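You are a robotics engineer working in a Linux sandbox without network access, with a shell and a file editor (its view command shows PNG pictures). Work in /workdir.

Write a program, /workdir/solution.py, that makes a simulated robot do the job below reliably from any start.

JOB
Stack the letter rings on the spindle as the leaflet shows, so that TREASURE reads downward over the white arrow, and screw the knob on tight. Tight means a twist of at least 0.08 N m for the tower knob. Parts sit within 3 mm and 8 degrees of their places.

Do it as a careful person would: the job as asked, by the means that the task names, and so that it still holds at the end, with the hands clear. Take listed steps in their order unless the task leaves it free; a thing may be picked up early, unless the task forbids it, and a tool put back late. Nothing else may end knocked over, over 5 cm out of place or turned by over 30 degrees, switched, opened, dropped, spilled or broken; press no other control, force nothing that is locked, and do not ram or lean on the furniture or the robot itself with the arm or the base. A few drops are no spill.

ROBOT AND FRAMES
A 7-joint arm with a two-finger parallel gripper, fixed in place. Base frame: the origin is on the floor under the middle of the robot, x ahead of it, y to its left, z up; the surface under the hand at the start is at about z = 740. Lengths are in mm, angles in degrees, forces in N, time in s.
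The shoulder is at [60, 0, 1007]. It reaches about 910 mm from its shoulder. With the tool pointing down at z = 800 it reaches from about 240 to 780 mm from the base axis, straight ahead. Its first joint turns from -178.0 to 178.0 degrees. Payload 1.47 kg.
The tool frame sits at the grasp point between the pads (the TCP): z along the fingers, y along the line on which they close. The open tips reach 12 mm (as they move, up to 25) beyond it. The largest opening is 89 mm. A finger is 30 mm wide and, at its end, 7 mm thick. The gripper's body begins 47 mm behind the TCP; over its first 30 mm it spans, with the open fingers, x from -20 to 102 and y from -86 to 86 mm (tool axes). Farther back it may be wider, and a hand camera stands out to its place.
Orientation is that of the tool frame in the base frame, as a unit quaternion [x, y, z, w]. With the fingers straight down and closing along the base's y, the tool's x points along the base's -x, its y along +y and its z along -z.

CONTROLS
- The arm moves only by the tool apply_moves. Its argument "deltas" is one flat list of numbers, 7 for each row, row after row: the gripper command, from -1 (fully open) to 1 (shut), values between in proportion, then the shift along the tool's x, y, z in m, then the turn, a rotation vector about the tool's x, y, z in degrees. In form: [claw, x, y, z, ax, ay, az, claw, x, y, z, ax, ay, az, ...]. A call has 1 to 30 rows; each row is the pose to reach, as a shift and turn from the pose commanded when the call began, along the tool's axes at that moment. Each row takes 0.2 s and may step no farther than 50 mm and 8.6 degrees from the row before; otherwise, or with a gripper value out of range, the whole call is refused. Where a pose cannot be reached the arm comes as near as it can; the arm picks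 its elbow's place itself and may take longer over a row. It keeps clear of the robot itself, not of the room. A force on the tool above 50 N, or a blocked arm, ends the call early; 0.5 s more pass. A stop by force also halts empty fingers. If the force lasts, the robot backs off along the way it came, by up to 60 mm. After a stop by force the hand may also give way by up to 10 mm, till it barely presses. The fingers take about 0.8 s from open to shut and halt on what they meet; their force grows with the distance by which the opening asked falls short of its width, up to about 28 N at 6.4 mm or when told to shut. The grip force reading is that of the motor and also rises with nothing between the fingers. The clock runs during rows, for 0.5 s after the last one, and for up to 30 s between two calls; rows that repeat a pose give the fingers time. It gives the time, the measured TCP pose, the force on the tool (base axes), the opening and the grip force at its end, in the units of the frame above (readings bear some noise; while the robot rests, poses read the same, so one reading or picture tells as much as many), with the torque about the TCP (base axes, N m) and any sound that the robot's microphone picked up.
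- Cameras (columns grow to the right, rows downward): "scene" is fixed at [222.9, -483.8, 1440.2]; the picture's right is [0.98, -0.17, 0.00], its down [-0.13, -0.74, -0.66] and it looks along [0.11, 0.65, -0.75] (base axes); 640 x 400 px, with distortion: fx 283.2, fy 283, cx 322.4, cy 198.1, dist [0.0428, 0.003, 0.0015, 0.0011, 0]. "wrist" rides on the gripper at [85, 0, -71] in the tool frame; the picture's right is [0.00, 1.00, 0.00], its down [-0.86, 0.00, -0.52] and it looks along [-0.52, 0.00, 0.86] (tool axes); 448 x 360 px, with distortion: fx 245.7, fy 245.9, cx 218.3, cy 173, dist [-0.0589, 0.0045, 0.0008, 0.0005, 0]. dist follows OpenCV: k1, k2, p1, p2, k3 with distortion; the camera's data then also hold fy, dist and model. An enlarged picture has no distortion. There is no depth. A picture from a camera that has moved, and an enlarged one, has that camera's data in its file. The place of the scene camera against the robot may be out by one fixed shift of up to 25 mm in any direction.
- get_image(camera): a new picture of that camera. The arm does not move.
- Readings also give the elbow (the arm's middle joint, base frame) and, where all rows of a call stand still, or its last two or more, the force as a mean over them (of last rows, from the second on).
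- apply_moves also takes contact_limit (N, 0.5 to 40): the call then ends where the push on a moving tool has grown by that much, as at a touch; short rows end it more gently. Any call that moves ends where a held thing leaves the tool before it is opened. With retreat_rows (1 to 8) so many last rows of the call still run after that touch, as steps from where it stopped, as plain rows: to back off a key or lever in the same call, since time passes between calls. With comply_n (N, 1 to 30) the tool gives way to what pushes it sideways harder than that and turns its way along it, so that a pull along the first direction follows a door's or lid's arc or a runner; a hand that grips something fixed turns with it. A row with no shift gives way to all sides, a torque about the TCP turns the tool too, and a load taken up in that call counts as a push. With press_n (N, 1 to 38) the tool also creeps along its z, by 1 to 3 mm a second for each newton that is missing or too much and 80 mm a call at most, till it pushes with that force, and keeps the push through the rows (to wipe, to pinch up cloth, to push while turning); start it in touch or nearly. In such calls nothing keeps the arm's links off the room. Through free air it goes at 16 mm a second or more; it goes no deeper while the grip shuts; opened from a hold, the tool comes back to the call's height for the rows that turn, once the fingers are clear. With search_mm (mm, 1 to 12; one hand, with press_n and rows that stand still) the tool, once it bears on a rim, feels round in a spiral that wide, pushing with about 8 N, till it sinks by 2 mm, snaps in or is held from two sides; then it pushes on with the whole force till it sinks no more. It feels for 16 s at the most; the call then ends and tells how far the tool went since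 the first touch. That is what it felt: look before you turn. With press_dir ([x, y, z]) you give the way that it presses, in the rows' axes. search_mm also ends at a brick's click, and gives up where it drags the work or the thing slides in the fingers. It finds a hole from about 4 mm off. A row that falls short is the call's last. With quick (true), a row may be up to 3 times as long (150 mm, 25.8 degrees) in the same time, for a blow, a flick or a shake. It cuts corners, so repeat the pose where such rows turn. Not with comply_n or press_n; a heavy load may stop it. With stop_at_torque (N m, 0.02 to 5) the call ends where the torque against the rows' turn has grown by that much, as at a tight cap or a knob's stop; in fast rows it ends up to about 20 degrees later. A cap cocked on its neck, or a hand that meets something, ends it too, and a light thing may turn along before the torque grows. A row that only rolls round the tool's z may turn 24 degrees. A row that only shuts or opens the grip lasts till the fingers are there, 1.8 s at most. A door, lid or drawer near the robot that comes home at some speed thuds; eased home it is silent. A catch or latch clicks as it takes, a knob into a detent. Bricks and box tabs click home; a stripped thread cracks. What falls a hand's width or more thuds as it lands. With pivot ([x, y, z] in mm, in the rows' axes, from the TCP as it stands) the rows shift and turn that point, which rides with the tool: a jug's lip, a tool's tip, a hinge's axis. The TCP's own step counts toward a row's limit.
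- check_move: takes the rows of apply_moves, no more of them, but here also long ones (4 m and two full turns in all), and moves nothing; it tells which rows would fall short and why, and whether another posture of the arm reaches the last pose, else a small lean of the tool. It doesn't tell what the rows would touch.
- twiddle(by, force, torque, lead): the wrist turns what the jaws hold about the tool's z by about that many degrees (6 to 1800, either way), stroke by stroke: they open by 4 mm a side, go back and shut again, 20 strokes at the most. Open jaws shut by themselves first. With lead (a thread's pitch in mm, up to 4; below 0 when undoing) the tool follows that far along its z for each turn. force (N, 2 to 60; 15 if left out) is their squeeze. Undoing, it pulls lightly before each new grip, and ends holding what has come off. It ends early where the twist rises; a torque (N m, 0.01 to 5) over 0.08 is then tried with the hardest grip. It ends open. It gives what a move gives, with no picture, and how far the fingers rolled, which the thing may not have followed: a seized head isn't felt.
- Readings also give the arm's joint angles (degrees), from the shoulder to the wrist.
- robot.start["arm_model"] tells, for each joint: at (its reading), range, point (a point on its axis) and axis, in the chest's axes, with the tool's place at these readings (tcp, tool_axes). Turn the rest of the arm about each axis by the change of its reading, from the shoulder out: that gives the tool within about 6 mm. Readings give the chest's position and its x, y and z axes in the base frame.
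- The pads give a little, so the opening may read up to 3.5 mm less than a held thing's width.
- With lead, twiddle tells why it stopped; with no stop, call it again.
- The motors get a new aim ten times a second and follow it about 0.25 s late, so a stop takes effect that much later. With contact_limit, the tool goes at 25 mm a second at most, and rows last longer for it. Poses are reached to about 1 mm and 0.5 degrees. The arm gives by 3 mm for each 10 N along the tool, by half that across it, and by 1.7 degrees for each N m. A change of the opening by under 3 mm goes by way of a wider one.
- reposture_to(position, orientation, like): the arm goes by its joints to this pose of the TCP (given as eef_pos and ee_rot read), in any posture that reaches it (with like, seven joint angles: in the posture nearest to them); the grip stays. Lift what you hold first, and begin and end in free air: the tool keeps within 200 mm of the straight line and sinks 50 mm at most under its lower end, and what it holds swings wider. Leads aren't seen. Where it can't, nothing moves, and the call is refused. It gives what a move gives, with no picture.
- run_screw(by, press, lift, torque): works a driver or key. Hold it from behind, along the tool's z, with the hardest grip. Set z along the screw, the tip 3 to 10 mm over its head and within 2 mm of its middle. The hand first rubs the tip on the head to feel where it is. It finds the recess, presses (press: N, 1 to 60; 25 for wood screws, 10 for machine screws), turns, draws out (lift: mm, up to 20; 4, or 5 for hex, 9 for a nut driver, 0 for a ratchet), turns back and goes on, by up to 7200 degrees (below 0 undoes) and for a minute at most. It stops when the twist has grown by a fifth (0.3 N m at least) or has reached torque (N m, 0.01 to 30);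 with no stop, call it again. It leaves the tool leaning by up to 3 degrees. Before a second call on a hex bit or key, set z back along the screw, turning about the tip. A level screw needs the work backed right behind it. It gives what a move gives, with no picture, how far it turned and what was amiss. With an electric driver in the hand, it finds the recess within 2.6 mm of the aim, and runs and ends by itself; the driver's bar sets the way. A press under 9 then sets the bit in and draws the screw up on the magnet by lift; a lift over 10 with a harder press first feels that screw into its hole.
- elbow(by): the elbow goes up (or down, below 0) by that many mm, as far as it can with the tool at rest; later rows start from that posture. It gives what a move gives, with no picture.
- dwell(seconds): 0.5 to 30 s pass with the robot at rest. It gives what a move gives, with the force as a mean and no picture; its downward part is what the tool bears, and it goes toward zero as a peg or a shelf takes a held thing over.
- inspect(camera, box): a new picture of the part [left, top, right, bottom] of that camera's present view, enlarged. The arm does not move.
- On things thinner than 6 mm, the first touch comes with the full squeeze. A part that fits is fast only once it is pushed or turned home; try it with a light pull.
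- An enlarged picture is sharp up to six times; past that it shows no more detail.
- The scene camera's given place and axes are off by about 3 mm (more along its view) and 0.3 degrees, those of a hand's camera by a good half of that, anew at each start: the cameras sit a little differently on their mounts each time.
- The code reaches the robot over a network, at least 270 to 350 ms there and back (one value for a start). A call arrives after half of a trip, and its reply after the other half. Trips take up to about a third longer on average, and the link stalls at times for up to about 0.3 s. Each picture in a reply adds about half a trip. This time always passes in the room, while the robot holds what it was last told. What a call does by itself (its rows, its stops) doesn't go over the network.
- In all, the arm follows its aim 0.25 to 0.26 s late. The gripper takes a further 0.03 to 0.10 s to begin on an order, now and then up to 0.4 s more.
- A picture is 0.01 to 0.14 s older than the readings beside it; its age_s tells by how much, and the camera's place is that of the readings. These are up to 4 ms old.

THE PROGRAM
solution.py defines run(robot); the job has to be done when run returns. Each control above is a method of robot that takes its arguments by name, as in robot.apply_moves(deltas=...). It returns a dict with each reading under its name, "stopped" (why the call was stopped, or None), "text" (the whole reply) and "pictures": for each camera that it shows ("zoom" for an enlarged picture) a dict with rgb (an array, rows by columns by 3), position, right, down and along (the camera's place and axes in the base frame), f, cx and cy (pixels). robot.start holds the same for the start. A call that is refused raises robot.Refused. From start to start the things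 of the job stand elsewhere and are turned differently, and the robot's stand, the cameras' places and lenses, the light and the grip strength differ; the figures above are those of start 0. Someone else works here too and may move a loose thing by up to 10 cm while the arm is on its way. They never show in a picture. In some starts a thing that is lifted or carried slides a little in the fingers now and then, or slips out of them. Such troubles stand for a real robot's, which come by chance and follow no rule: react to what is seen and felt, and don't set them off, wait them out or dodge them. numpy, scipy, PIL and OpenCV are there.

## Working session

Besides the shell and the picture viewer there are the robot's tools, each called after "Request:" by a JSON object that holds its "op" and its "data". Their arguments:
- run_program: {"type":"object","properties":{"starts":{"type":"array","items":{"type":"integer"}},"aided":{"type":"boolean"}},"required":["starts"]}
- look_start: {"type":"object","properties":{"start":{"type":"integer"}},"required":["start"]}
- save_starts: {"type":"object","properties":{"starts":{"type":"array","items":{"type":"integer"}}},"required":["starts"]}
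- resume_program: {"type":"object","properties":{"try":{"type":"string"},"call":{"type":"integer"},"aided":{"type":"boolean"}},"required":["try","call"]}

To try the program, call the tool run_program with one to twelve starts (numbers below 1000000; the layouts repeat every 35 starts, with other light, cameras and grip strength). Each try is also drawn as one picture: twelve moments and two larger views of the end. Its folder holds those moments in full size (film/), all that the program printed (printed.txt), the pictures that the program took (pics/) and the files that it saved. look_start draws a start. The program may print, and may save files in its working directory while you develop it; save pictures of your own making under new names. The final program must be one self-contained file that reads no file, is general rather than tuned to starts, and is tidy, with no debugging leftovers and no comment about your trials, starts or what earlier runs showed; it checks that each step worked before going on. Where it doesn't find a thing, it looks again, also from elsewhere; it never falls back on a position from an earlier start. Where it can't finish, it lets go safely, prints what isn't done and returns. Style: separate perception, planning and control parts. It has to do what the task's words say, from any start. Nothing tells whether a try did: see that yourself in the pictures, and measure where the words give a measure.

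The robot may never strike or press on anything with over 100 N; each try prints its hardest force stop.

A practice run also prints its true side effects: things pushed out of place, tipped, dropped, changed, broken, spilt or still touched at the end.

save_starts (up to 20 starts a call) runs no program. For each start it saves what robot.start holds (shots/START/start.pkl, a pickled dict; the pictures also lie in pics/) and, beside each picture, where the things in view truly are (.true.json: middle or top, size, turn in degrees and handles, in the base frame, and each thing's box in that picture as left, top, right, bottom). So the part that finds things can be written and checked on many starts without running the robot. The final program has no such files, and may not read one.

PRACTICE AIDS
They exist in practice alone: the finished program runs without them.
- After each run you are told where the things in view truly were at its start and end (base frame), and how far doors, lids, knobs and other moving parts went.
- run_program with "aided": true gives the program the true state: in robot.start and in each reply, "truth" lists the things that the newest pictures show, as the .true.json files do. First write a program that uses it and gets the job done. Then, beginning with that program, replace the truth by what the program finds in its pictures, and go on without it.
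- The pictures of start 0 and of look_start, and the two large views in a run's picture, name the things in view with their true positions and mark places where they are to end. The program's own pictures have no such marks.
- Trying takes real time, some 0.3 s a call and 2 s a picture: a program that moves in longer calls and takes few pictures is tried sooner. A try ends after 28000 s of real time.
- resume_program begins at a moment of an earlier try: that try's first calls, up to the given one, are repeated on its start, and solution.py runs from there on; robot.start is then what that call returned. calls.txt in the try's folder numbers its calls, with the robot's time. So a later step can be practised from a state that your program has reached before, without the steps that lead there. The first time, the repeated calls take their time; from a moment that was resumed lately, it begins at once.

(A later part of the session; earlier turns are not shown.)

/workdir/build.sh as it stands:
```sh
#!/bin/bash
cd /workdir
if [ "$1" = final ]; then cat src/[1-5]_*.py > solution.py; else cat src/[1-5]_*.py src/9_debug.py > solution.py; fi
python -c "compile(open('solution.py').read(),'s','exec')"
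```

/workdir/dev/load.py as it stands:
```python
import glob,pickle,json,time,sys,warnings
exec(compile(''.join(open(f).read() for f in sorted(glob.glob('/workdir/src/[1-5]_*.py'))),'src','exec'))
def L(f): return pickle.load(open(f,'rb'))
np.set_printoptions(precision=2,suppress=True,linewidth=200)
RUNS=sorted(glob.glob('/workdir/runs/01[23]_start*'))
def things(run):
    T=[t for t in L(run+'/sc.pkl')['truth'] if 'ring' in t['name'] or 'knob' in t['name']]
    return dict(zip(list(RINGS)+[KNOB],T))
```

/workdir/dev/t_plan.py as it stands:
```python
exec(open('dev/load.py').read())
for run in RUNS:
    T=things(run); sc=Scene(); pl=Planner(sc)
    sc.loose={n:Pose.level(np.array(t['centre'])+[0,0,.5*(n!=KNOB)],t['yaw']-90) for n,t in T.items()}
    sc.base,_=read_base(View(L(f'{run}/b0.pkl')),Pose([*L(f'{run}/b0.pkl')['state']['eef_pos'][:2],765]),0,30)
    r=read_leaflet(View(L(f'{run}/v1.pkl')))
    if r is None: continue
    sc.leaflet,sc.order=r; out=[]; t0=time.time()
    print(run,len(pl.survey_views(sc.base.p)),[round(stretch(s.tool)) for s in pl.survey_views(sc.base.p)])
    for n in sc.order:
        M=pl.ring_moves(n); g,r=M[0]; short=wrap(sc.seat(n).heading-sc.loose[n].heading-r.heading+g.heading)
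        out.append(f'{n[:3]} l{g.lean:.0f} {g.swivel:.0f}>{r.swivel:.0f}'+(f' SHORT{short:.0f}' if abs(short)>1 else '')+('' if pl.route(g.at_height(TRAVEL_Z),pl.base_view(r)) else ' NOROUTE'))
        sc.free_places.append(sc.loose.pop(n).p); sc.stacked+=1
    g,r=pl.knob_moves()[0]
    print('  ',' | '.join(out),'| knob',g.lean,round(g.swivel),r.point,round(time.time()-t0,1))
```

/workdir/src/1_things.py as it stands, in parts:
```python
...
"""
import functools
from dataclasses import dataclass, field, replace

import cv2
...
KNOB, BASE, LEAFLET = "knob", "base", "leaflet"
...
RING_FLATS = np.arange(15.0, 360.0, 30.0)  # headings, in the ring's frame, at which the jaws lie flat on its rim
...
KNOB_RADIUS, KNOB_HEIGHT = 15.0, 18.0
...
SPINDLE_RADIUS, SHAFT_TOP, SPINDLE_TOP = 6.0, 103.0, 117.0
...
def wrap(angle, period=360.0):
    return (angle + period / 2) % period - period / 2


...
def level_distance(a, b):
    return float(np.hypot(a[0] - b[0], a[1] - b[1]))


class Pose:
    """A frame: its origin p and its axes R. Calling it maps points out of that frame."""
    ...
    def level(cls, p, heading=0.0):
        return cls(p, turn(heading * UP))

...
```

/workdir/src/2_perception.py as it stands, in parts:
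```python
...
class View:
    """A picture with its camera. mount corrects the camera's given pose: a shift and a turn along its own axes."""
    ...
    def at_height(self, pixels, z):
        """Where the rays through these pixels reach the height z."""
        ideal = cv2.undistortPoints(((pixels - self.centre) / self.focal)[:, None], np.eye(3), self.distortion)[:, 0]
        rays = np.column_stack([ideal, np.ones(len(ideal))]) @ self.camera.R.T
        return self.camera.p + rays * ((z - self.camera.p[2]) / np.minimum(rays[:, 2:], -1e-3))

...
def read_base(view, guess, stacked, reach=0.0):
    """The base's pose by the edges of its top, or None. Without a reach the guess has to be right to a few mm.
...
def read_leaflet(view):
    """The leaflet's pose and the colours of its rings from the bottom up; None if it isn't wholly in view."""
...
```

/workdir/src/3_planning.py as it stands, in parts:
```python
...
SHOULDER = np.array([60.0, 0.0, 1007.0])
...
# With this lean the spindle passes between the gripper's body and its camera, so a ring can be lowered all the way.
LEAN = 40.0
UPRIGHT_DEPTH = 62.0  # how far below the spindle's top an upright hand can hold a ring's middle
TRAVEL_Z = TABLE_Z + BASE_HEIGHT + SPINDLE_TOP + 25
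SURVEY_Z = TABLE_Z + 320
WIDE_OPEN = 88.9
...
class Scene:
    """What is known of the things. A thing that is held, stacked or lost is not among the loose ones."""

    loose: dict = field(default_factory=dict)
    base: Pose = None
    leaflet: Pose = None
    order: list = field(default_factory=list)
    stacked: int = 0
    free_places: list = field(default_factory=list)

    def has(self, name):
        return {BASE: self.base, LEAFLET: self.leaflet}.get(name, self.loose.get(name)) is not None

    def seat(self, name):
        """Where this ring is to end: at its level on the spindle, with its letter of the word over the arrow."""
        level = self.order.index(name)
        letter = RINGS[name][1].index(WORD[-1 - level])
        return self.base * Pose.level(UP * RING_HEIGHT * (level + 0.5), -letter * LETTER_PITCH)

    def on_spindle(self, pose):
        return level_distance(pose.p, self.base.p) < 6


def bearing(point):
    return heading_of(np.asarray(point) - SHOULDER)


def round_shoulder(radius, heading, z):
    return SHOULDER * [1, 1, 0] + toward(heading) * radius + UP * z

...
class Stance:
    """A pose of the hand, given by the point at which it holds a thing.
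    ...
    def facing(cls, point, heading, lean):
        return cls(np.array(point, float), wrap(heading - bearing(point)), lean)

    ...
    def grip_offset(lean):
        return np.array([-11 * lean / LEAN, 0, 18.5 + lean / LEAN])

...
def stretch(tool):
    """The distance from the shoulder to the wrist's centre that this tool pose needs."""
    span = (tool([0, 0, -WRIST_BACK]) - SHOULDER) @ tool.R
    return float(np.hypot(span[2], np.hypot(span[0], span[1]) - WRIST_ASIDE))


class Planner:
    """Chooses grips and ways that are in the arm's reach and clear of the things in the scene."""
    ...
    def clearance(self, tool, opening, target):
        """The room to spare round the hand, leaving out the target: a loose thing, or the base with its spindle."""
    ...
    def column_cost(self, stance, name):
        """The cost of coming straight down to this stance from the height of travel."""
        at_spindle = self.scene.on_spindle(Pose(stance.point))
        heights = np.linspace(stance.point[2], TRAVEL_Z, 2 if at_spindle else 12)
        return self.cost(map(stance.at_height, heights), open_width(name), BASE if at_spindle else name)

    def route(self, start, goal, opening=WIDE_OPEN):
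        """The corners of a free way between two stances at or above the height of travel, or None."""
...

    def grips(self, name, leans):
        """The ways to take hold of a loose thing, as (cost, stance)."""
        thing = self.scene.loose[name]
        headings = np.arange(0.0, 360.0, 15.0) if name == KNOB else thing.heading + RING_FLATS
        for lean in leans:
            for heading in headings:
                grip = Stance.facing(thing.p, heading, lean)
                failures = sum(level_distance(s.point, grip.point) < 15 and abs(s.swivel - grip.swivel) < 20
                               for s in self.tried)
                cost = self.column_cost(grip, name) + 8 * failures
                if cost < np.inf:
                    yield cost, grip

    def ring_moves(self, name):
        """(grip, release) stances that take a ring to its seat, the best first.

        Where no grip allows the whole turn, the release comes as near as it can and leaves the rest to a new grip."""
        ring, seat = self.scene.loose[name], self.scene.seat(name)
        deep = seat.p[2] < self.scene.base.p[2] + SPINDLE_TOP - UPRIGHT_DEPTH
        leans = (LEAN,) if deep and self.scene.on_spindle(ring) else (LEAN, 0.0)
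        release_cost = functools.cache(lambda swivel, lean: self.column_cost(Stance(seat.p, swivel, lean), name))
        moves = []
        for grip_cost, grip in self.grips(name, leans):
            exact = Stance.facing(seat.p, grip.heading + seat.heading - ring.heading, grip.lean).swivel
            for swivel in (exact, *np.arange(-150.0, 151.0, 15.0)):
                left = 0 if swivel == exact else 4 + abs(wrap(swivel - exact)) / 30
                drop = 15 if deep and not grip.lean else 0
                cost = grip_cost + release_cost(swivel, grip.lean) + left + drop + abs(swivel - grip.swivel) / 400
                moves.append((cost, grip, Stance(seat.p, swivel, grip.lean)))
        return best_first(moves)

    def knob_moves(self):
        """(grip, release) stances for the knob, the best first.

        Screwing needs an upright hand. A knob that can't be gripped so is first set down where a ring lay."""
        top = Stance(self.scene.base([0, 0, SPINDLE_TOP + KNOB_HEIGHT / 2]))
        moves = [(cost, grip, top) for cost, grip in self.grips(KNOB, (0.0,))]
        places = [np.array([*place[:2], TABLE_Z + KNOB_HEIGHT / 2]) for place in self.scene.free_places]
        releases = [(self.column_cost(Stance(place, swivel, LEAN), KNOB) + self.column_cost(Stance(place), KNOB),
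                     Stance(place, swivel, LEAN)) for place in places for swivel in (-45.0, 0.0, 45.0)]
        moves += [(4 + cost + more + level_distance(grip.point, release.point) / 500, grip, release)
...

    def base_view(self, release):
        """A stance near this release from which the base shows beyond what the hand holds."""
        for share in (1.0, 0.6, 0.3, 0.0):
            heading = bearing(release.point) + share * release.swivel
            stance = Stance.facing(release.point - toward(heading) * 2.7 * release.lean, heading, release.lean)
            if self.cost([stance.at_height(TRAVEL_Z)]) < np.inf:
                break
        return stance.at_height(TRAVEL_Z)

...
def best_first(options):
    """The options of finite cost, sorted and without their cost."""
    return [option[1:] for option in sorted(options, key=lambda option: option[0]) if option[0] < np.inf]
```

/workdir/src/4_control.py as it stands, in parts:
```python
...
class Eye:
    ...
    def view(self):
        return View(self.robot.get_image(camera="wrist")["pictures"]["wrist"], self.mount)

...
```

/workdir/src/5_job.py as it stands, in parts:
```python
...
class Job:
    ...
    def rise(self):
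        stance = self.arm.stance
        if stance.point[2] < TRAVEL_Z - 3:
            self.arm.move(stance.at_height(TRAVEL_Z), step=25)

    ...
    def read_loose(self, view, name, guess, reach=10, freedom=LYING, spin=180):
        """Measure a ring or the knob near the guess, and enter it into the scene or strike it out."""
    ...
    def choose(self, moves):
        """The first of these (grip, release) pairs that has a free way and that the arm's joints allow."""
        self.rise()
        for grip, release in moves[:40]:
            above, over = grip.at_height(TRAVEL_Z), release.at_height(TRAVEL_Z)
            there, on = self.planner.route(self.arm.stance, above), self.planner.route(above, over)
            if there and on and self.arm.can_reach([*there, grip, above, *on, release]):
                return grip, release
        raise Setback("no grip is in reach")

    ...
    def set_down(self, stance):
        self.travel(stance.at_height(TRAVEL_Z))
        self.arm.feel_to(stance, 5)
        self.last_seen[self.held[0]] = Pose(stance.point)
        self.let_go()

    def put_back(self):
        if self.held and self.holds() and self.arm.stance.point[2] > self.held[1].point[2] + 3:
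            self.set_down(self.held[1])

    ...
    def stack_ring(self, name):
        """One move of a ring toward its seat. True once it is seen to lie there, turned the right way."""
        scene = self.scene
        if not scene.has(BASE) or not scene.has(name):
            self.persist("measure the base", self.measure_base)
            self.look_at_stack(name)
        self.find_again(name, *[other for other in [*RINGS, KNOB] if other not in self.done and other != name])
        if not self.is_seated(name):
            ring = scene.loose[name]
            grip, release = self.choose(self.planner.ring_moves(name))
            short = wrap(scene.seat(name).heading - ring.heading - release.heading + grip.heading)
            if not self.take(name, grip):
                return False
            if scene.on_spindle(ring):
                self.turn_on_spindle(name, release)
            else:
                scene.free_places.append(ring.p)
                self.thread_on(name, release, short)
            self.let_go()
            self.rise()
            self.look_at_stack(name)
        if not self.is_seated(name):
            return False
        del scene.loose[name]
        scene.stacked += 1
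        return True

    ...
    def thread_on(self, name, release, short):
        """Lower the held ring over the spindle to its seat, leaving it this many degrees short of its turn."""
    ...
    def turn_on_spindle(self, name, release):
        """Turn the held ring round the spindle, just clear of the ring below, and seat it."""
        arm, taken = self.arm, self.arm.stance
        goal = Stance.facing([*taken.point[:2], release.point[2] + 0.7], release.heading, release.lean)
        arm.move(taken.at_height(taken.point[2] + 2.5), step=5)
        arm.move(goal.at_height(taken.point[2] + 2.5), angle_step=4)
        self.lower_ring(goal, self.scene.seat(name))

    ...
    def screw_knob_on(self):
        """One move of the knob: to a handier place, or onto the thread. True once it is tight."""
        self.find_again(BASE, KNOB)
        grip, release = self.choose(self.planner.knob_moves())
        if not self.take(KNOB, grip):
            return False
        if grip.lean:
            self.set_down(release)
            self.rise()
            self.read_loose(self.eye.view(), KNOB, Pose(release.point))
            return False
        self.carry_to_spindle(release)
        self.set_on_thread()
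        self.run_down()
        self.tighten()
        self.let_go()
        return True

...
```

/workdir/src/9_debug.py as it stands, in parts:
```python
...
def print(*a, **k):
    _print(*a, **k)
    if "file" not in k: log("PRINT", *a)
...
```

```bash
cd /workdir && python dev/t_plan.py 2>&1 | tail -12 | cut -c1-260
```

```text
/workdir/runs/013_start19 13 [257, 346, 346, 383, 270, 398, 398, 361, 361, 331, 331, 270, 270]
   pur l40 59>-74 | ora l40 42>-104 | tea l40 -64>-44 | red l40 104>-74 | gre l0 36>16 | pin l0 -18>16 | yel l40 -92>76 | blu l40 -54>76 | knob 0.0 4 [594.12 300.62 891.  ] 4.3
/workdir/runs/013_start30 13 [257, 346, 346, 383, 270, 398, 398, 361, 361, 331, 331, 270, 270]
   pur l40 -70>24 | ora l40 -63>-66 | tea l40 60>-6 | red l40 -8>24 | gre l0 130>-6 | pin l0 -86>84 | yel l0 76>-96 | blu l40 -23>-6 | knob 0.0 4 [593.68 202.92 891.  ] 3.9
/workdir/runs/013_start8 13 [257, 346, 346, 383, 270, 398, 398, 361, 361, 331, 331, 270, 270]
   pur l40 79>-70 | ora l40 -68>50 | tea l40 55>-40 | red l40 -19>-100 | gre l40 -60>50 | pin l40 33>-40 | yel l40 -5>20 | blu l0 57>-40 | knob 0.0 34 [646.36 -50.2  891.  ] 4.6
/workdir/runs/013_start9 13 [257, 346, 346, 383, 270, 398, 398, 361, 361, 331, 331, 270, 270]
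Traceback (most recent call last):
  File "/workdir/dev/t_plan.py", line 11, in <module>
    M=pl.ring_moves(n); g,r=M[0]; short=wrap(sc.seat(n).heading-sc.loose[n].heading-r.heading+g.heading)
                            ~^^^
IndexError: list index out of range
```

```bash
cd /workdir && cat > dev/t_p9.py <<'E'
exec(open('dev/load.py').read())
run=[r for r in RUNS if r.endswith('start9')][0]
T=things(run); sc=Scene(); pl=Planner(sc)
sc.loose={n:Pose.level(np.array(t['centre'])+[0,0,.5*(n!=KNOB)],t['yaw']-90) for n,t in T.items()}
sc.base=Pose.level([595,300,765],180)
sc.leaflet,sc.order=read_leaflet(View(L(f'{run}/v1.pkl')))
for n in sc.order:
    M=pl.ring_moves(n); th=sc.loose[n]
    print(n,len(M),th.p,level_distance(th.p,SHOULDER))
    if not M:
      for lean in (0,20,30,40,50):
        print('lean',lean)
        for h in th.heading+RING_FLATS:
            g=Stance.facing(th.p,h,lean)
            zs=np.linspace(g.point[2],TRAVEL_Z,12)
            if abs(g.swivel)<100: print(f'  sw {g.swivel:.0f} str {max(stretch(g.at_height(z).tool) for z in zs):.0f} room {min(pl.clearance(g.at_height(z).tool,64,n) for z in zs):.0f}',end=';')
        print()
    sc.loose.pop(n); sc.stacked+=1
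E
python dev/t_p9.py
```

```text
purple 211 [708.  260.  746.5] 698.2148666420675
orange 32 [684.  444.  746.5] 765.8407145092248
teal 352 [588.  155.  746.5] 550.2808373912361
red 30 [629.  604.  746.5] 829.805398873736
green 314 [490.  398.  746.5] 585.9214964481164
pink 367 [395.  144.  746.5] 364.63817682738596
yellow 413 [490.   85.  746.5] 438.32065887886233
blue 0 [715.  342.  746.5] 738.9106847244801
lean 0
  sw -80 str 683 room 6;  sw -50 str 683 room -0;  sw -20 str 683 room -2;  sw 10 str 683 room 9;  sw 40 str 683 room -1;  sw 70 str 683 room -1;
lean 20
  sw -80 str 669 room 5;  sw -50 str 627 room 6;  sw -20 str 600 room -1;  sw 10 str 597 room 1;  sw 40 str 617 room 6;  sw 70 str 655 room -5;
lean 30
  sw -80 str 664 room 5;  sw -50 str 602 room 1;  sw -20 str 563 room -16;  sw 10 str 558 room -6;  sw 40 str 587 room -4;  sw 70 str 644 room -7;
lean 40
  sw -80 str 661 room 5;  sw -50 str 580 room -6;  sw -20 str 534 room -23;  sw 10 str 529 room -22;  sw 40 str 561 room -14;  sw 70 str 634 room -10;
lean 50
  sw -80 str 659 room 1;  sw -50 str 567 room -16;  sw -20 str 519 room -26;  sw 10 str 514 room -30;  sw 40 str 546 room -19;  sw 70 str 627 room -12;
```

```bash
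cd /workdir && python - <<'E'
import re
p='src/3_planning.py'; s=open(p).read()
s=s.replace('''LEAN = 40.0
UPRIGHT_DEPTH = 62.0  # how far below the spindle's top an upright hand can hold a ring's middle
''','''LEAN = 40.0
LEANS = (LEAN, 30.0, 20.0, 0.0)
UPRIGHT_DEPTH = 62.0  # how far below the spindle's top a hand with less lean can hold a ring's middle
''')
s=s.replace("return np.array([-11 * lean / LEAN, 0, 18.5 + lean / LEAN])","return np.array([-11 * np.clip(lean / 20, 0, 1), 0, 18.5 + lean / LEAN])")
a=s.index("    def grips(self, name, leans):"); b=s.index("    def base_view(self, release):")
s=s[:a]+'''    def grips(self, name, leans):
        """The ways to take hold of a loose thing, as (cost, stance)."""
        thing = self.scene.loose[name]
        headings = np.arange(0.0, 360.0, 15.0) if name == KNOB else thing.heading + RING_FLATS
        for lean in leans:
            for heading in headings:
                grip = Stance.facing(thing.p, heading, lean)
                failures = sum(level_distance(s.point, grip.point) < 15 and abs(s.swivel - grip.swivel) < 20
                               for s in self.tried)
                cost = self.column_cost(grip, name) + 8 * failures
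                if cost < np.inf:
                    yield cost, grip

    def ring_moves(self, name):
        """(grip, release) stances that take a ring to its seat, the best first; then those to a handier place.

        Where no grip allows the whole turn, the release comes as near as it can and leaves the rest to a new grip."""
        ring, seat = self.scene.loose[name], self.scene.seat(name)
        deep = seat.p[2] < self.scene.base.p[2] + SPINDLE_TOP - UPRIGHT_DEPTH
        release_cost = functools.cache(lambda swivel, lean: self.column_cost(Stance(seat.p, swivel, lean), name))
        moves = []
        for grip_cost, grip in self.grips(name, (LEAN,) if deep else LEANS):
            exact = Stance.facing(seat.p, grip.heading + seat.heading - ring.heading, grip.lean).swivel
            for swivel in (exact, *np.arange(-150.0, 151.0, 15.0)):
                left = 0 if swivel == exact else 4 + abs(wrap(swivel - exact)) / 30
                cost = grip_cost + release_cost(swivel, grip.lean) + left + abs(swivel - grip.swivel) / 400
                moves.append((cost, grip, Stance(seat.p, swivel, grip.lean)))
        yield from best_first(moves)[:30]
        if not self.scene.on_spindle(ring):
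            yield from self.handier_moves(name, LEAN)

    def knob_moves(self):
        """(grip, release) stances that take the knob to the spindle with an upright hand, or to a handier place."""
        top = Stance(self.scene.base([0, 0, SPINDLE_TOP + KNOB_HEIGHT / 2]))
        yield from best_first([(cost, grip, top) for cost, grip in self.grips(KNOB, (0.0,))])
        yield from self.handier_moves(KNOB, 0.0)

    def handier_moves(self, name, lean):
        """(grip, release) stances that set a thing down where it can be gripped anew with this lean."""
        z = self.scene.loose[name].p[2]
        places = [(self.column_cost(Stance(place, 0.0, lean), name), place) for place in self.scene.room_on_table(z)]
        grips = list(self.grips(name, LEANS))
        releases = [(self.column_cost(Stance(place, swivel, lean), name) + rank / 5, Stance(place, swivel, lean))
                    for rank, (place,) in enumerate(best_first(places)[:5])
                    for swivel in (-60.0, 0.0, 60.0) for lean in {grip.lean for _, grip in grips}]
        return best_first([(cost + more, grip, release) for cost, grip in grips for more, release in releases
                           if release.lean == grip.lean])[:30]

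'''+s[b:]
s=s.replace('''    def on_spindle(self, pose):
        return level_distance(pose.p, self.base.p) < 6
''','''    def on_spindle(self, pose):
        return level_distance(pose.p, self.base.p) < 6

    def room_on_table(self, z):
        """Free places at this height: where things have lain, and halfway between things."""
        things = [pose.p for pose in self.loose.values()]
        places = [(a + b) / 2 for a, b in itertools.combinations_with_replacement(things + self.vacated, 2)]
        return [np.array([*place[:2], z]) for place in places
                if level_distance(place, self.base.p) > 115 and all(level_distance(place, p) > 70 for p in things)]
''')
s=s.replace("free_places: list","vacated: list")
open(p,'w').write(s)
p='src/1_things.py'; s=open(p).read()
s=s.replace("import functools\n","import functools\nimport itertools\n")
open(p,'w').write(s)
p='src/5_job.py'; s=open(p).read()
s=s.replace("for grip, release in moves[:40]:","for grip, release in moves:")
s=s.replace('''            if scene.on_spindle(ring):
                self.turn_on_spindle(name, release)
            else:
                scene.free_places.append(ring.p)
                self.thread_on(name, release, short)
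''','''            if not scene.on_spindle(Pose(release.point)):
                self.shift(name, release)
                return False
            if scene.on_spindle(ring):
                self.turn_on_spindle(name, release)
            else:
                self.thread_on(name, release, short)
                scene.vacated.append(ring.p)
''')
s=s.replace('''        if grip.lean:
            self.set_down(release)
            self.rise()
            self.read_loose(self.eye.view(), KNOB, Pose(release.point))
            return False
''','''        if not self.scene.on_spindle(Pose(release.point)):
            self.shift(KNOB, release)
            return False
''')
s=s.replace('''    def put_back(self):''','''    def shift(self, name, release):
        """Set the held thing down at a handier place, and see how it lies there."""
        self.set_down(release)
        self.rise()
        self.read_loose(self.eye.view(), name, Pose(release.point))

    def put_back(self):''')
open(p,'w').write(s)
E
cat > dev/t_plan.py <<'E'
exec(open('dev/load.py').read())
for run in RUNS:
    T=things(run); sc=Scene(); pl=Planner(sc)
    sc.loose={n:Pose.level(np.array(t['centre'])+[0,0,.5*(n!=KNOB)],t['yaw']-90) for n,t in T.items()}
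    sc.base,_=read_base(View(L(f'{run}/b0.pkl')),Pose([*L(f'{run}/b0.pkl')['state']['eef_pos'][:2],765]),0,30)
    r=read_leaflet(View(L(f'{run}/v1.pkl'))) or read_leaflet(View(L(f'{run}/v0.pkl')))
    if r is None: continue
    sc.leaflet,sc.order=r; out=[]; t0=time.time()
    for n in sc.order:
        for k in range(3):
            g,r=next(pl.ring_moves(n))
            if sc.on_spindle(Pose(r.point)): break
            out.append(f'SHIFT {n} l{g.lean:.0f} {sc.loose[n].p}->{r.point}'); sc.loose[n]=Pose.level(r.point,sc.loose[n].heading+r.heading-g.heading)
        short=wrap(sc.seat(n).heading-sc.loose[n].heading-r.heading+g.heading)
        out.append(f'{n[:3]} l{g.lean:.0f} {g.swivel:.0f}>{r.swivel:.0f}'+(f' SHORT{short:.0f}' if abs(short)>1 else '')+('' if pl.route(g.at_height(TRAVEL_Z),pl.base_view(r)) else ' NOROUTE'))
        sc.vacated.append(sc.loose.pop(n).p); sc.stacked+=1
    g,r=next(pl.knob_moves())
    print(run[-7:],' | '.join(out),'| knob',g.lean,round(g.swivel),r.point,round(time.time()-t0,1))
E
python dev/t_plan.py; ./build.sh
```

```text
start12 pur l40 57>115 | SHIFT orange l20 [698.  -82.  746.5]->[ 682.  -225.   746.5] | ora l40 60>-95 | tea l40 -23>25 | red l40 76>-5 | gre l40 -46>-35 | pin l20 19>-5 | yel l0 26>55 | blu l20 25>-5 | knob 40.0 -25 [ 446. -189.  749.] 6.9
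_start1 pur l40 -69>20 | ora l40 42>50 | tea l40 81>-70 | red l40 39>-100 | gre l40 -56>50 | pin l40 -5>50 | yel l0 -93>80 | blu l40 -62>80 | knob 0.0 -3 [647.81 -51.44 891.  ] 4.4
start15 pur l40 -74>54 | ora l40 -21>54 | tea l40 93>-66 | red l40 -53>84 | gre l40 -48>24 | pin l30 -77>54 | yel l40 -3>24 | blu l40 57>-36 | knob 0.0 7 [349.01 631.83 891.  ] 5.0
start17 pur l40 -94>6 | ora l40 -101>6 | tea l40 -41>96 | red l40 -80>36 | gre l30 62>-54 | pin l30 31>66 | yel l40 68>-54 | blu l30 -49>66 | knob 0.0 1 [ 593.06 -199.56  891.  ] 4.7
start19 pur l40 59>-74 | ora l40 42>-104 | tea l40 -64>-44 | red l40 104>-74 | gre l0 36>16 | pin l0 -18>16 | yel l40 -92>76 | blu l40 -54>76 | knob 0.0 4 [594.12 300.62 891.  ] 4.2
start30 pur l40 -70>24 | ora l40 -63>-66 | tea l40 60>-6 | red l40 -8>24 | gre l0 130>-6 | pin l20 -86>84 | yel l0 76>-96 | blu l40 -23>-6 | knob 0.0 4 [593.68 202.92 891.  ] 3.4
_start8 pur l40 79>-70 | ora l40 -68>50 | tea l40 55>-40 | red l40 -19>-100 | gre l40 -60>50 | pin l20 33>-40 | yel l30 -5>20 | blu l20 57>-40 | knob 0.0 34 [646.36 -50.2  891.  ] 5.4
_start9 SHIFT purple l20 [708.  260.  746.5]->[559.5 501.  746.5] | pur l40 -30>76 | ora l40 -23>-74 | tea l40 33>-14 | red l40 -15>90 SHORT46 | gre l40 -41>16 | pin l40 82>-74 | yel l20 -56>-14 | blu l20 -50>-74 | knob 0.0 0 [595.87 301.44 891.  ] 6.9
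```

Request:
{"op": "run_program", "data": {"starts": [0], "aided": true}}

```text
start 0: the program ran to its end; ended at 1684 s after 970 calls; force stops 0; side effects: none; picture: runs/014_start0/film.png
truly, at the start (base frame, mm): letter ring middle [626.0, 64.0, 746.0], turned 75.0 degrees; letter ring middle [591.0, 364.0, 746.0], turned -49.0 degrees; letter ring middle [364.0, 112.0, 746.0], turned 136.0 degrees; letter ring middle [436.0, 221.0, 746.0], turned -20.0 degrees; letter ring middle [710.0, 332.0, 746.0], turned 87.0 degrees; letter ring middle [445.0, 4.0, 746.0], turned 26.0 degrees; letter ring middle [466.0, 98.0, 746.0], turned -133.0 degrees; letter ring middle [477.0, 471.0, 746.0], turned -86.0 degrees; tower knob middle [603.0, -115.0, 749.0], turned 5.0 degrees; code tower base middle [595.0, 200.0, 811.0], turned -90.0 degrees
truly, at the end (base frame, mm): letter ring middle [595.0, 200.0, 772.0], turned -90.0 degrees; letter ring middle [595.0, 200.0, 785.0], turned -90.0 degrees; letter ring middle [595.0, 200.0, 798.0], turned -90.0 degrees; letter ring middle [595.0, 200.0, 811.0], turned -90.0 degrees; letter ring middle [595.0, 200.0, 824.0], turned -90.0 degrees; letter ring middle [595.0, 200.0, 837.0], turned -90.0 degrees; letter ring middle [595.0, 200.0, 850.0], turned -90.0 degrees; letter ring middle [595.0, 200.0, 863.0], turned -90.0 degrees; tower knob middle [579.0, -119.0, 749.0], turned 0.0 degrees; type block middle [480.0, -249.0, 756.0], turned -86.0 degrees; type block middle [536.0, -249.0, 756.0], turned -90.0 degrees; type block middle [592.0, -249.0, 756.0], turned -88.0 degrees; type block middle [480.0, -302.0, 756.0], turned -86.0 degrees; type block middle [536.0, -302.0, 756.0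], turned -89.0 degrees; type block middle [592.0, -302.0, 756.0], turned -98.0 degrees; type block middle [480.0, -355.0, 756.0], turned -93.0 degrees
Setback while trying to stack the purple ring: the purple is not where it was
Setback while trying to stack the orange ring: the ring doesn't go over the spindle
Setback while trying to stack the orange ring: the arm fell short of its aim
Setback while clearing the hand: the arm fell short of its aim
Setback while trying to stack the orange ring: the ring doesn't go over the spindle
Setback while trying to screw the knob on: the base can't be measured
Setback while trying to screw the knob on: the base can't be measured
Setback while trying to screw the knob on: the base can't be measured
Setback while trying to screw the knob on: the base can't be measured
Setback while trying to screw the knob on: the base can't be measured
Setback while trying to screw the knob on: the base can't be measured
Setback while trying to screw the knob on: the base can't be measured
Setback while trying to screw the knob on: the base can't be measured
Setback while trying to screw the knob on: the base can't be measured
Setback while trying to screw the knob on: the base can't be measured
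Not finished: could not screw the knob on. Not in place: knob.
```

View /workdir/runs/014_start0/film.png

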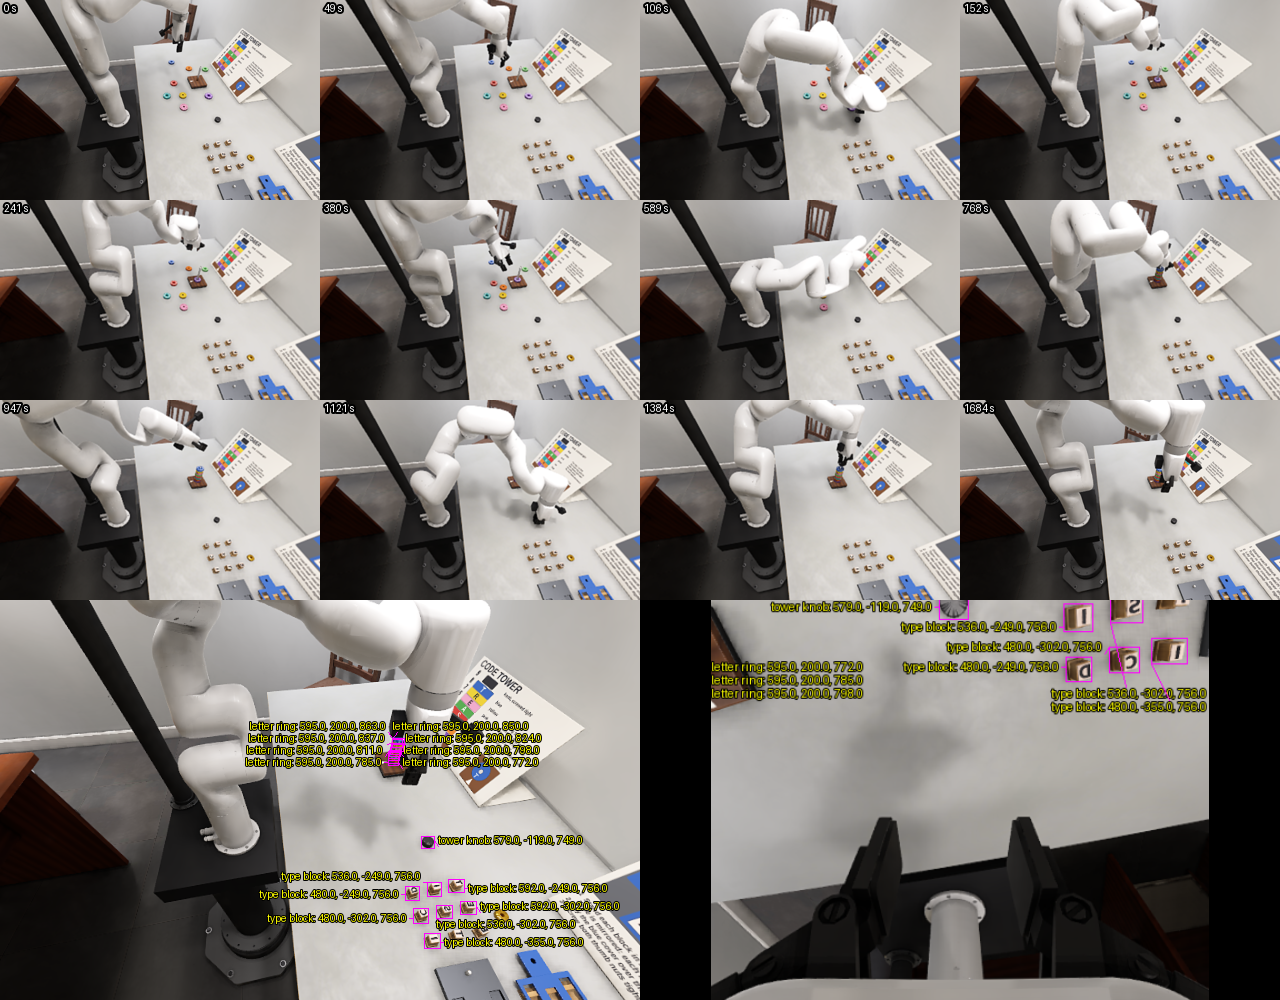

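```bash
cd /workdir; wc runs/014_start0/log.txt; cut -c1-210 runs/014_start0/log.txt | head -120
```

```text
  367  5609 33200 runs/014_start0/log.txt
[4 t11 w15] read_leaflet -> (P[787.7 188.4 740. ] h1.6 t0.0, (purple, orange, teal, red, green, pink, yellow, blue)) 
[5 t11 w25] read_ring orange -> None 
[6 t11 w28] read_ring yellow -> P[470.3  99.  746.5] h137.0 t0.0 TRUE [466.0, 98.0, 746.0] h137 t0
[7 t11 w31] read_ring red -> P[440.1 221.4 746.5] h-109.9 t0.0 TRUE [436.0, 221.0, 746.0] h-110 t0
[8 t11 w34] read_ring green -> P[713.6 333.3 746.5] h-2.7 t0.0 TRUE [710.0, 332.0, 746.0] h-3 t0
[9 t11 w37] read_base -> (P[599.2 200.9 765. ] h-179.8 t0.0, True) [([595.0, 200.0, 811.0], -180.0)]
[10 t11 w39] read_ring purple -> P[630.8  64.8 746.5] h-15.1 t0.0 TRUE [626.0, 64.0, 746.0] h-15 t0
[11 t11 w42] read_ring blue -> P[480.  470.9 746.5] h-175.7 t0.0 TRUE [477.0, 471.0, 746.0] h-176 t0
[14 t30 w52] read_ring pink -> P[449.3   4.1 746.5] h-64.0 t0.0 TRUE [445.0, 4.0, 746.0] h-64 t0
[15 t30 w55] read_ring orange -> P[593.6 363.9 746.5] h-139.1 t0.0 TRUE [591.0, 364.0, 746.0] h-139 t0
[16 t30 w58] read_ring teal -> P[368.1 111.4 746.5] h46.1 t0.0 TRUE [364.0, 112.0, 746.0] h46 t0
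[17 t30 w59] read_knob P[ 610. -115.  749.] h0.0 t0.0 -> P[ 607.5 -113.7  749. ] h0.0 t0.0 TRUE [603.0, -115.0, 749.0] h-85 t0
[20 t41 w66] read_ring red -> P[438.2 218.9 746.5] h-110.0 t0.0 TRUE [436.0, 221.0, 746.0] h-110 t0
[23 t45 w71] read_ring red -> P[439.6 220.7 746.5] h-110.0 t0.0 TRUE [436.0, 221.0, 746.0] h-110 t0
[26 t49 w76] read_ring red -> P[437.9 222.1 746.5] h-110.0 t0.0 TRUE [436.0, 221.0, 746.0] h-110 t0
[29 t53 w81] read_ring red -> P[437.1 223.7 746.5] h-110.0 t0.0 TRUE [436.0, 221.0, 746.0] h-110 t0
[32 t57 w87] read_ring red -> P[435.7 223.6 746.5] h-110.0 t0.0 TRUE [436.0, 221.0, 746.0] h-110 t0
[32 t57 w87] calibrate_mount red -> ([-0.2   0.69 -2.92 -0.28  0.06  0.2 ], P[436.8 221.1 746.3] h-110.2 t0.0) 
[35 t62 w94] read_base -> (P[595.8 200.1 765. ] h180.0 t0.0, True) [([595.0, 200.0, 811.0], -180.0)]
[36 t62 w95] choose -> (S[630.8  64.8 746.5] s83 l40, S[595.8 200.1 771.5] s-95 l40) 
[39 t68 w101] read_ring purple -> P[627.1  63.6 746.5] h-15.3 t0.0 TRUE [626.0, 64.0, 746.0] h-15 t0
[43 t77 w110] read_ring purple -> None 
[43 t77 w110] PRINT Setback while trying to stack the purple ring: the purple is not where it was
[47 t84 w117] read_base -> (P[596. 200. 765.] h180.0 t0.0, True) [([595.0, 200.0, 811.0], -180.0)]
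[49 t84 w119] read_base -> (P[596. 200. 765.] h180.0 t0.0, True) [([595.0, 200.0, 811.0], -180.0)]
[50 t84 w121] read_ring purple -> None 
[53 t90 w129] read_ring purple -> P[605.3 -27.1 746.5] h-30.6 t0.0 TRUE [605.0, -27.0, 746.0] h-30 t0
[54 t90 w131] choose -> (S[605.3 -27.1 746.5] s77 l40, S[596.  200.  771.5] s-95 l40) 
[57 t97 w136] read_ring purple -> P[605.4 -27.  746.5] h-30.6 t0.0 TRUE [605.0, -27.0, 746.0] h-30 t0
[61 t106 w144] read_ring purple -> P[605.2 -26.7 746.5] h-30.6 t0.0 TRUE [605.0, -27.0, 746.0] h-30 t0
[64 t113 w149] holds -> True 
[64 t113 w149] take purple -> True 
[68 t121 w165] read_base -> (P[596. 199. 765.] h180.0 t0.0, True) [([595.0, 200.0, 811.0], -180.0)]
[71 t124 w171] read_ring purple -> P[596.6 199.  904. ] h179.7 t1.8 TRUE [596.0, 199.0, 903.0] h-180 t2
[74 t136 w185] lower_ring S[595.5 197.9 774.4] s-95 l40 -> True 
[78 t140 w191] read_base -> (P[595.9 199.7 765. ] h180.0 t0.0, True) [([595.0, 200.0, 811.0], -180.0)]
[79 t140 w193] read_ring purple -> P[595.9 199.7 772.6] h-179.9 t0.9 TRUE [595.0, 200.0, 772.0] h-180 t0
[79 t140 w193] stack_ring purple -> True 
[80 t140 w195] choose -> (S[593.6 363.9 746.5] s22 l40, S[595.9 199.7 784.5] s-5 l40) 
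[83 t148 w202] read_ring orange -> P[591.5 363.6 746.5] h-139.4 t0.0 TRUE [591.0, 364.0, 746.0] h-139 t0
[87 t158 w209] read_ring orange -> P[591.6 363.9 746.5] h-139.4 t0.0 TRUE [591.0, 364.0, 746.0] h-139 t0
[90 t164 w214] holds -> True 
[90 t164 w214] take orange -> True 
[94 t170 w222] read_base -> (P[596.8 199.9 765. ] h180.0 t0.0, True) [([595.0, 200.0, 811.0], -180.0)]
[97 t173 w228] read_ring orange -> P[597.5 200.1 906.2] h180.0 t0.7 TRUE [597.0, 200.0, 905.0] h-180 t0
[100 t180 w237] STOP stopped in row 6: the force on the tool changed by as much as was aske [591.9, 198.7, 900.3] [-0.2, 0.8, -0.3] [-0.03, 0.01, 0.0] 46.4
[101 t182 w240] STOP stopped in row 2: the force on the tool changed by as much as was aske [591.8, 199.1, 900.0] [-0.6, -0.3, 0.0] [0.02, 0.0, -0.01] 46.4
[101 t182 w240] lower_ring S[595.9 200.1 784.9] s-5 l40 -> False 
[105 t186 w248] read_base -> (P[596.6 200.  765. ] h180.0 t0.0, True) [([595.0, 200.0, 811.0], -180.0)]
[108 t189 w255] read_ring orange -> P[597.9 199.9 906.8] h179.9 t4.3 TRUE [597.0, 200.0, 906.0] h-180 t4
[110 t195 w262] STOP stopped in row 5: the force on the tool changed by as much as was aske [590.2, 198.8, 898.9] [-0.9, -0.2, -0.5] [0.04, 0.01, 0.0] 46.4
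[111 t196 w263] STOP stopped in row 2: the force on the tool changed by as much as was aske [590.8, 198.3, 900.0] [-1.3, 0.3, 0.5] [-0.03, 0.02, 0.0] 46.4
[111 t196 w263] lower_ring S[595.9 200.2 784.3] s-5 l44 -> False 
[115 t200 w270] read_base -> (P[596.7 199.8 765. ] h180.0 t0.0, True) [([595.0, 200.0, 811.0], -180.0)]
[118 t203 w277] read_ring orange -> P[597.  199.4 906.9] h179.2 t4.2 TRUE [596.0, 200.0, 906.0] h-180 t4
[120 t209 w285] STOP stopped in row 5: the force on the tool changed by as much as was aske [590.9, 199.7, 900.3] [0.1, -0.6, -0.3] [-0.01, -0.01, 0.01] 46.4
[121 t210 w287] STOP stopped in row 2: the force on the tool changed by as much as was aske [591.2, 198.3, 900.4] [0.8, 0.4, 0.0] [-0.04, 0.05, -0.05] 46.4
[121 t210 w287] lower_ring S[596.2 200.1 784.8] s-5 l44 -> False 
[122 t212 w289] PRINT Setback while trying to stack the orange ring: the ring doesn't go over the spindle
[122 t212 w289] holds -> True 
[124 t222 w301] STOP stopped in row 21: the force on the tool changed by as much as was ask [588.4, 361.4, 778.3] [0.0, 0.6, 0.3] [-0.03, 0.01, 0.01] 46.4
[129 t228 w308] read_base -> (P[596.  200.1 765. ] h180.0 t0.0, True) [([595.0, 200.0, 811.0], -180.0)]
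[131 t228 w311] read_base -> (P[595.9 200.2 765. ] h180.0 t0.0, True) [([595.0, 200.0, 811.0], -180.0)]
[132 t228 w312] read_ring orange -> None 
[135 t234 w318] read_ring orange -> P[590.6 363.3 746.5] h-139.6 t0.0 TRUE [590.0, 364.0, 746.0] h-139 t0
[136 t234 w320] choose -> (S[590.6 363.3 746.5] s21 l40, S[595.9 200.2 784.5] s-5 l40) 
[139 t240 w324] read_ring orange -> P[590.5 363.4 746.5] h-139.6 t0.0 TRUE [590.0, 364.0, 746.0] h-139 t0
[143 t249 w332] read_ring orange -> P[590.7 363.5 746.5] h-139.6 t0.0 TRUE [590.0, 364.0, 746.0] h-139 t0
[146 t256 w337] holds -> True 
[146 t256 w337] take orange -> True 
[148 t262 w344] PRINT Setback while trying to stack the orange ring: the arm fell short of its aim
[148 t262 w344] holds -> True 
[149 t263 w346] PRINT Setback while clearing the hand: the arm fell short of its aim
[150 t264 w347] SOUND heard thud
[153 t267 w351] read_base -> (P[595.9 199.9 765. ] h-180.0 t0.0, True) [([595.0, 200.0, 811.0], -180.0)]
[155 t267 w353] read_base -> (P[595.9 199.9 765. ] h-180.0 t0.0, True) [([595.0, 200.0, 811.0], -180.0)]
[156 t267 w355] read_ring orange -> None 
[161 t277 w365] read_ring orange -> P[490.4 170.5 746.5] h180.0 t0.0 TRUE [490.0, 170.0, 746.0] h-180 t0
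[162 t277 w366] choose -> (S[490.4 170.5 746.5] s-67 l40, S[595.9 199.9 784.5] s-65 l40) 
[165 t284 w371] read_ring orange -> P[490.8 170.4 746.5] h180.0 t0.0 TRUE [490.0, 170.0, 746.0] h-180 t0
[169 t293 w378] read_ring orange -> P[491.  170.  746.5] h180.0 t0.0 TRUE [490.0, 170.0, 746.0] h-180 t0
[172 t300 w382] holds -> True 
[172 t300 w382] take orange -> True 
[176 t304 w391] read_base -> (P[596.6 199.4 765. ] h180.0 t0.0, True) [([595.0, 200.0, 811.0], -180.0)]
[179 t308 w398] read_ring orange -> P[596.1 198.3 906.9] h179.9 t0.5 TRUE [596.0, 199.0, 906.0] h-180 t0
[182 t315 w406] STOP stopped in row 6: the force on the tool changed by as much as was aske [593.0, 203.1, 898.6] [0.1, 0.1, 0.7] [-0.01, 0.03, -0.01] 46.3
[183 t316 w408] STOP stopped in row 2: the force on the tool changed by as much as was aske [592.9, 203.4, 898.4] [-1.7, 0.6, 0.7] [0.02, 0.05, -0.01] 46.3
[183 t316 w408] lower_ring S[595.8 200.2 782.6] s-66 l40 -> False 
[187 t320 w416] read_base -> (P[596.5 199.2 765. ] h179.9 t0.0, True) [([595.0, 200.0, 811.0], -180.0)]
[190 t323 w422] read_ring orange -> P[598.4 198.6 908. ] h179.9 t0.1 TRUE [598.0, 199.0, 907.0] h-180 t1
[193 t331 w429] STOP stopped in row 6: the force on the tool changed by as much as was aske [592.6, 202.9, 898.1] [-1.0, 0.6, 0.8] [0.01, 0.05, 0.03] 46.3
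[194 t332 w431] STOP stopped in row 2: the force on the tool changed by as much as was aske [592.7, 203.0, 898.0] [-0.8, 0.1, -0.1] [-0.02, 0.06, 0.03] 46.3
[194 t332 w431] lower_ring S[595.6 200.1 782.5] s-66 l40 -> False 
[198 t336 w437] read_base -> (P[596.5 199.4 765. ] h179.9 t0.0, True) [([595.0, 200.0, 811.0], -180.0)]
[201 t339 w444] read_ring orange -> P[596.3 199.  908.2] h179.9 t1.1 TRUE [596.0, 199.0, 907.0] h-180 t1
[204 t346 w451] STOP stopped in row 5: the force on the tool changed by as much as was aske [592.9, 201.8, 898.2] [0.1, 0.3, 0.2] [0.04, 0.0, 0.01] 46.3
[205 t348 w454] STOP stopped in row 2: the force on the tool changed by as much as was aske [594.0, 202.2, 898.7] [-1.0, -0.3, 1.1] [0.0, 0.02, -0.03] 46.3
[205 t348 w454] lower_ring S[596.4 199.1 782.5] s-65 l40 -> False 
[206 t349 w456] PRINT Setback while trying to stack the orange ring: the ring doesn't go over the spindle
[206 t349 w456] holds -> True 
[213 t367 w475] read_base -> (P[595.9 200.  765. ] h180.0 t0.0, True) [([595.0, 200.0, 811.0], -180.0)]
[215 t367 w477] read_base -> (P[595.9 200.  765. ] h180.0 t0.0, True) [([595.0, 200.0, 811.0], -180.0)]
[216 t367 w479] read_ring orange -> None 
[219 t374 w487] read_ring orange -> P[490.6 170.1 746.5] h179.9 t0.0 TRUE [490.0, 170.0, 746.0] h-180 t0
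[220 t374 w489] choose -> (S[490.6 170.1 746.5] s-67 l40, S[595.9 200.  784.5] s-65 l40) 
[223 t379 w493] read_ring orange -> P[490.4 170.1 746.5] h179.9 t0.0 TRUE [490.0, 170.0, 746.0] h-180 t0
[227 t388 w500] read_ring orange -> P[490.2 169.9 746.5] h179.9 t0.0 TRUE [490.0, 170.0, 746.0] h-180 t0
[230 t395 w505] holds -> True 
[230 t395 w505] take orange -> True 
[234 t400 w514] read_base -> (P[596.6 199.3 765. ] h180.0 t0.0, True) [([595.0, 200.0, 811.0], -180.0)]
[237 t403 w521] read_ring orange -> P[596.1 199.2 908.8] h179.8 t0.7 TRUE [596.0, 200.0, 908.0] h-180 t0
[240 t411 w530] STOP stopped in row 6: the force on the tool changed by as much as was aske [592.9, 202.0, 898.0] [-1.3, 0.4, -0.7] [0.03, 0.07, -0.02] 46.2
[241 t412 w532] STOP stopped in row 2: the force on the tool changed by as much as was aske [593.7, 201.8, 898.9] [-0.1, -0.1, 0.8] [0.03, 0.05, -0.03] 46.2
[241 t412 w532] lower_ring S[596.3 199.2 783.4] s-65 l40 -> False 
[245 t416 w539] read_base -> (P[596.6 199.3 765. ] h180.0 t0.0, True) [([595.0, 200.0, 811.0], -180.0)]
[248 t419 w545] read_ring orange -> P[596.1 199.7 907.2] h180.0 t2.3 TRUE [595.0, 200.0, 906.0] h-180 t2
[251 t426 w552] STOP stopped in row 6: the force on the tool changed by as much as was aske [595.0, 200.8, 900.1] [-0.8, 0.0, -0.2] [0.03, 0.01, 0.0] 46.2
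[252 t428 w554] STOP stopped in row 2: the force on the tool changed by as much as was aske [595.4, 200.9, 899.9] [-0.1, 0.2, 0.5] [0.0, 0.01, 0.01] 46.2
[252 t428 w554] lower_ring S[596.9 198.7 783.4] s-65 l40 -> False 
[256 t431 w561] read_base -> (P[596.4 199.5 765. ] h180.0 t0.0, True) [([595.0, 200.0, 811.0], -180.0)]
```

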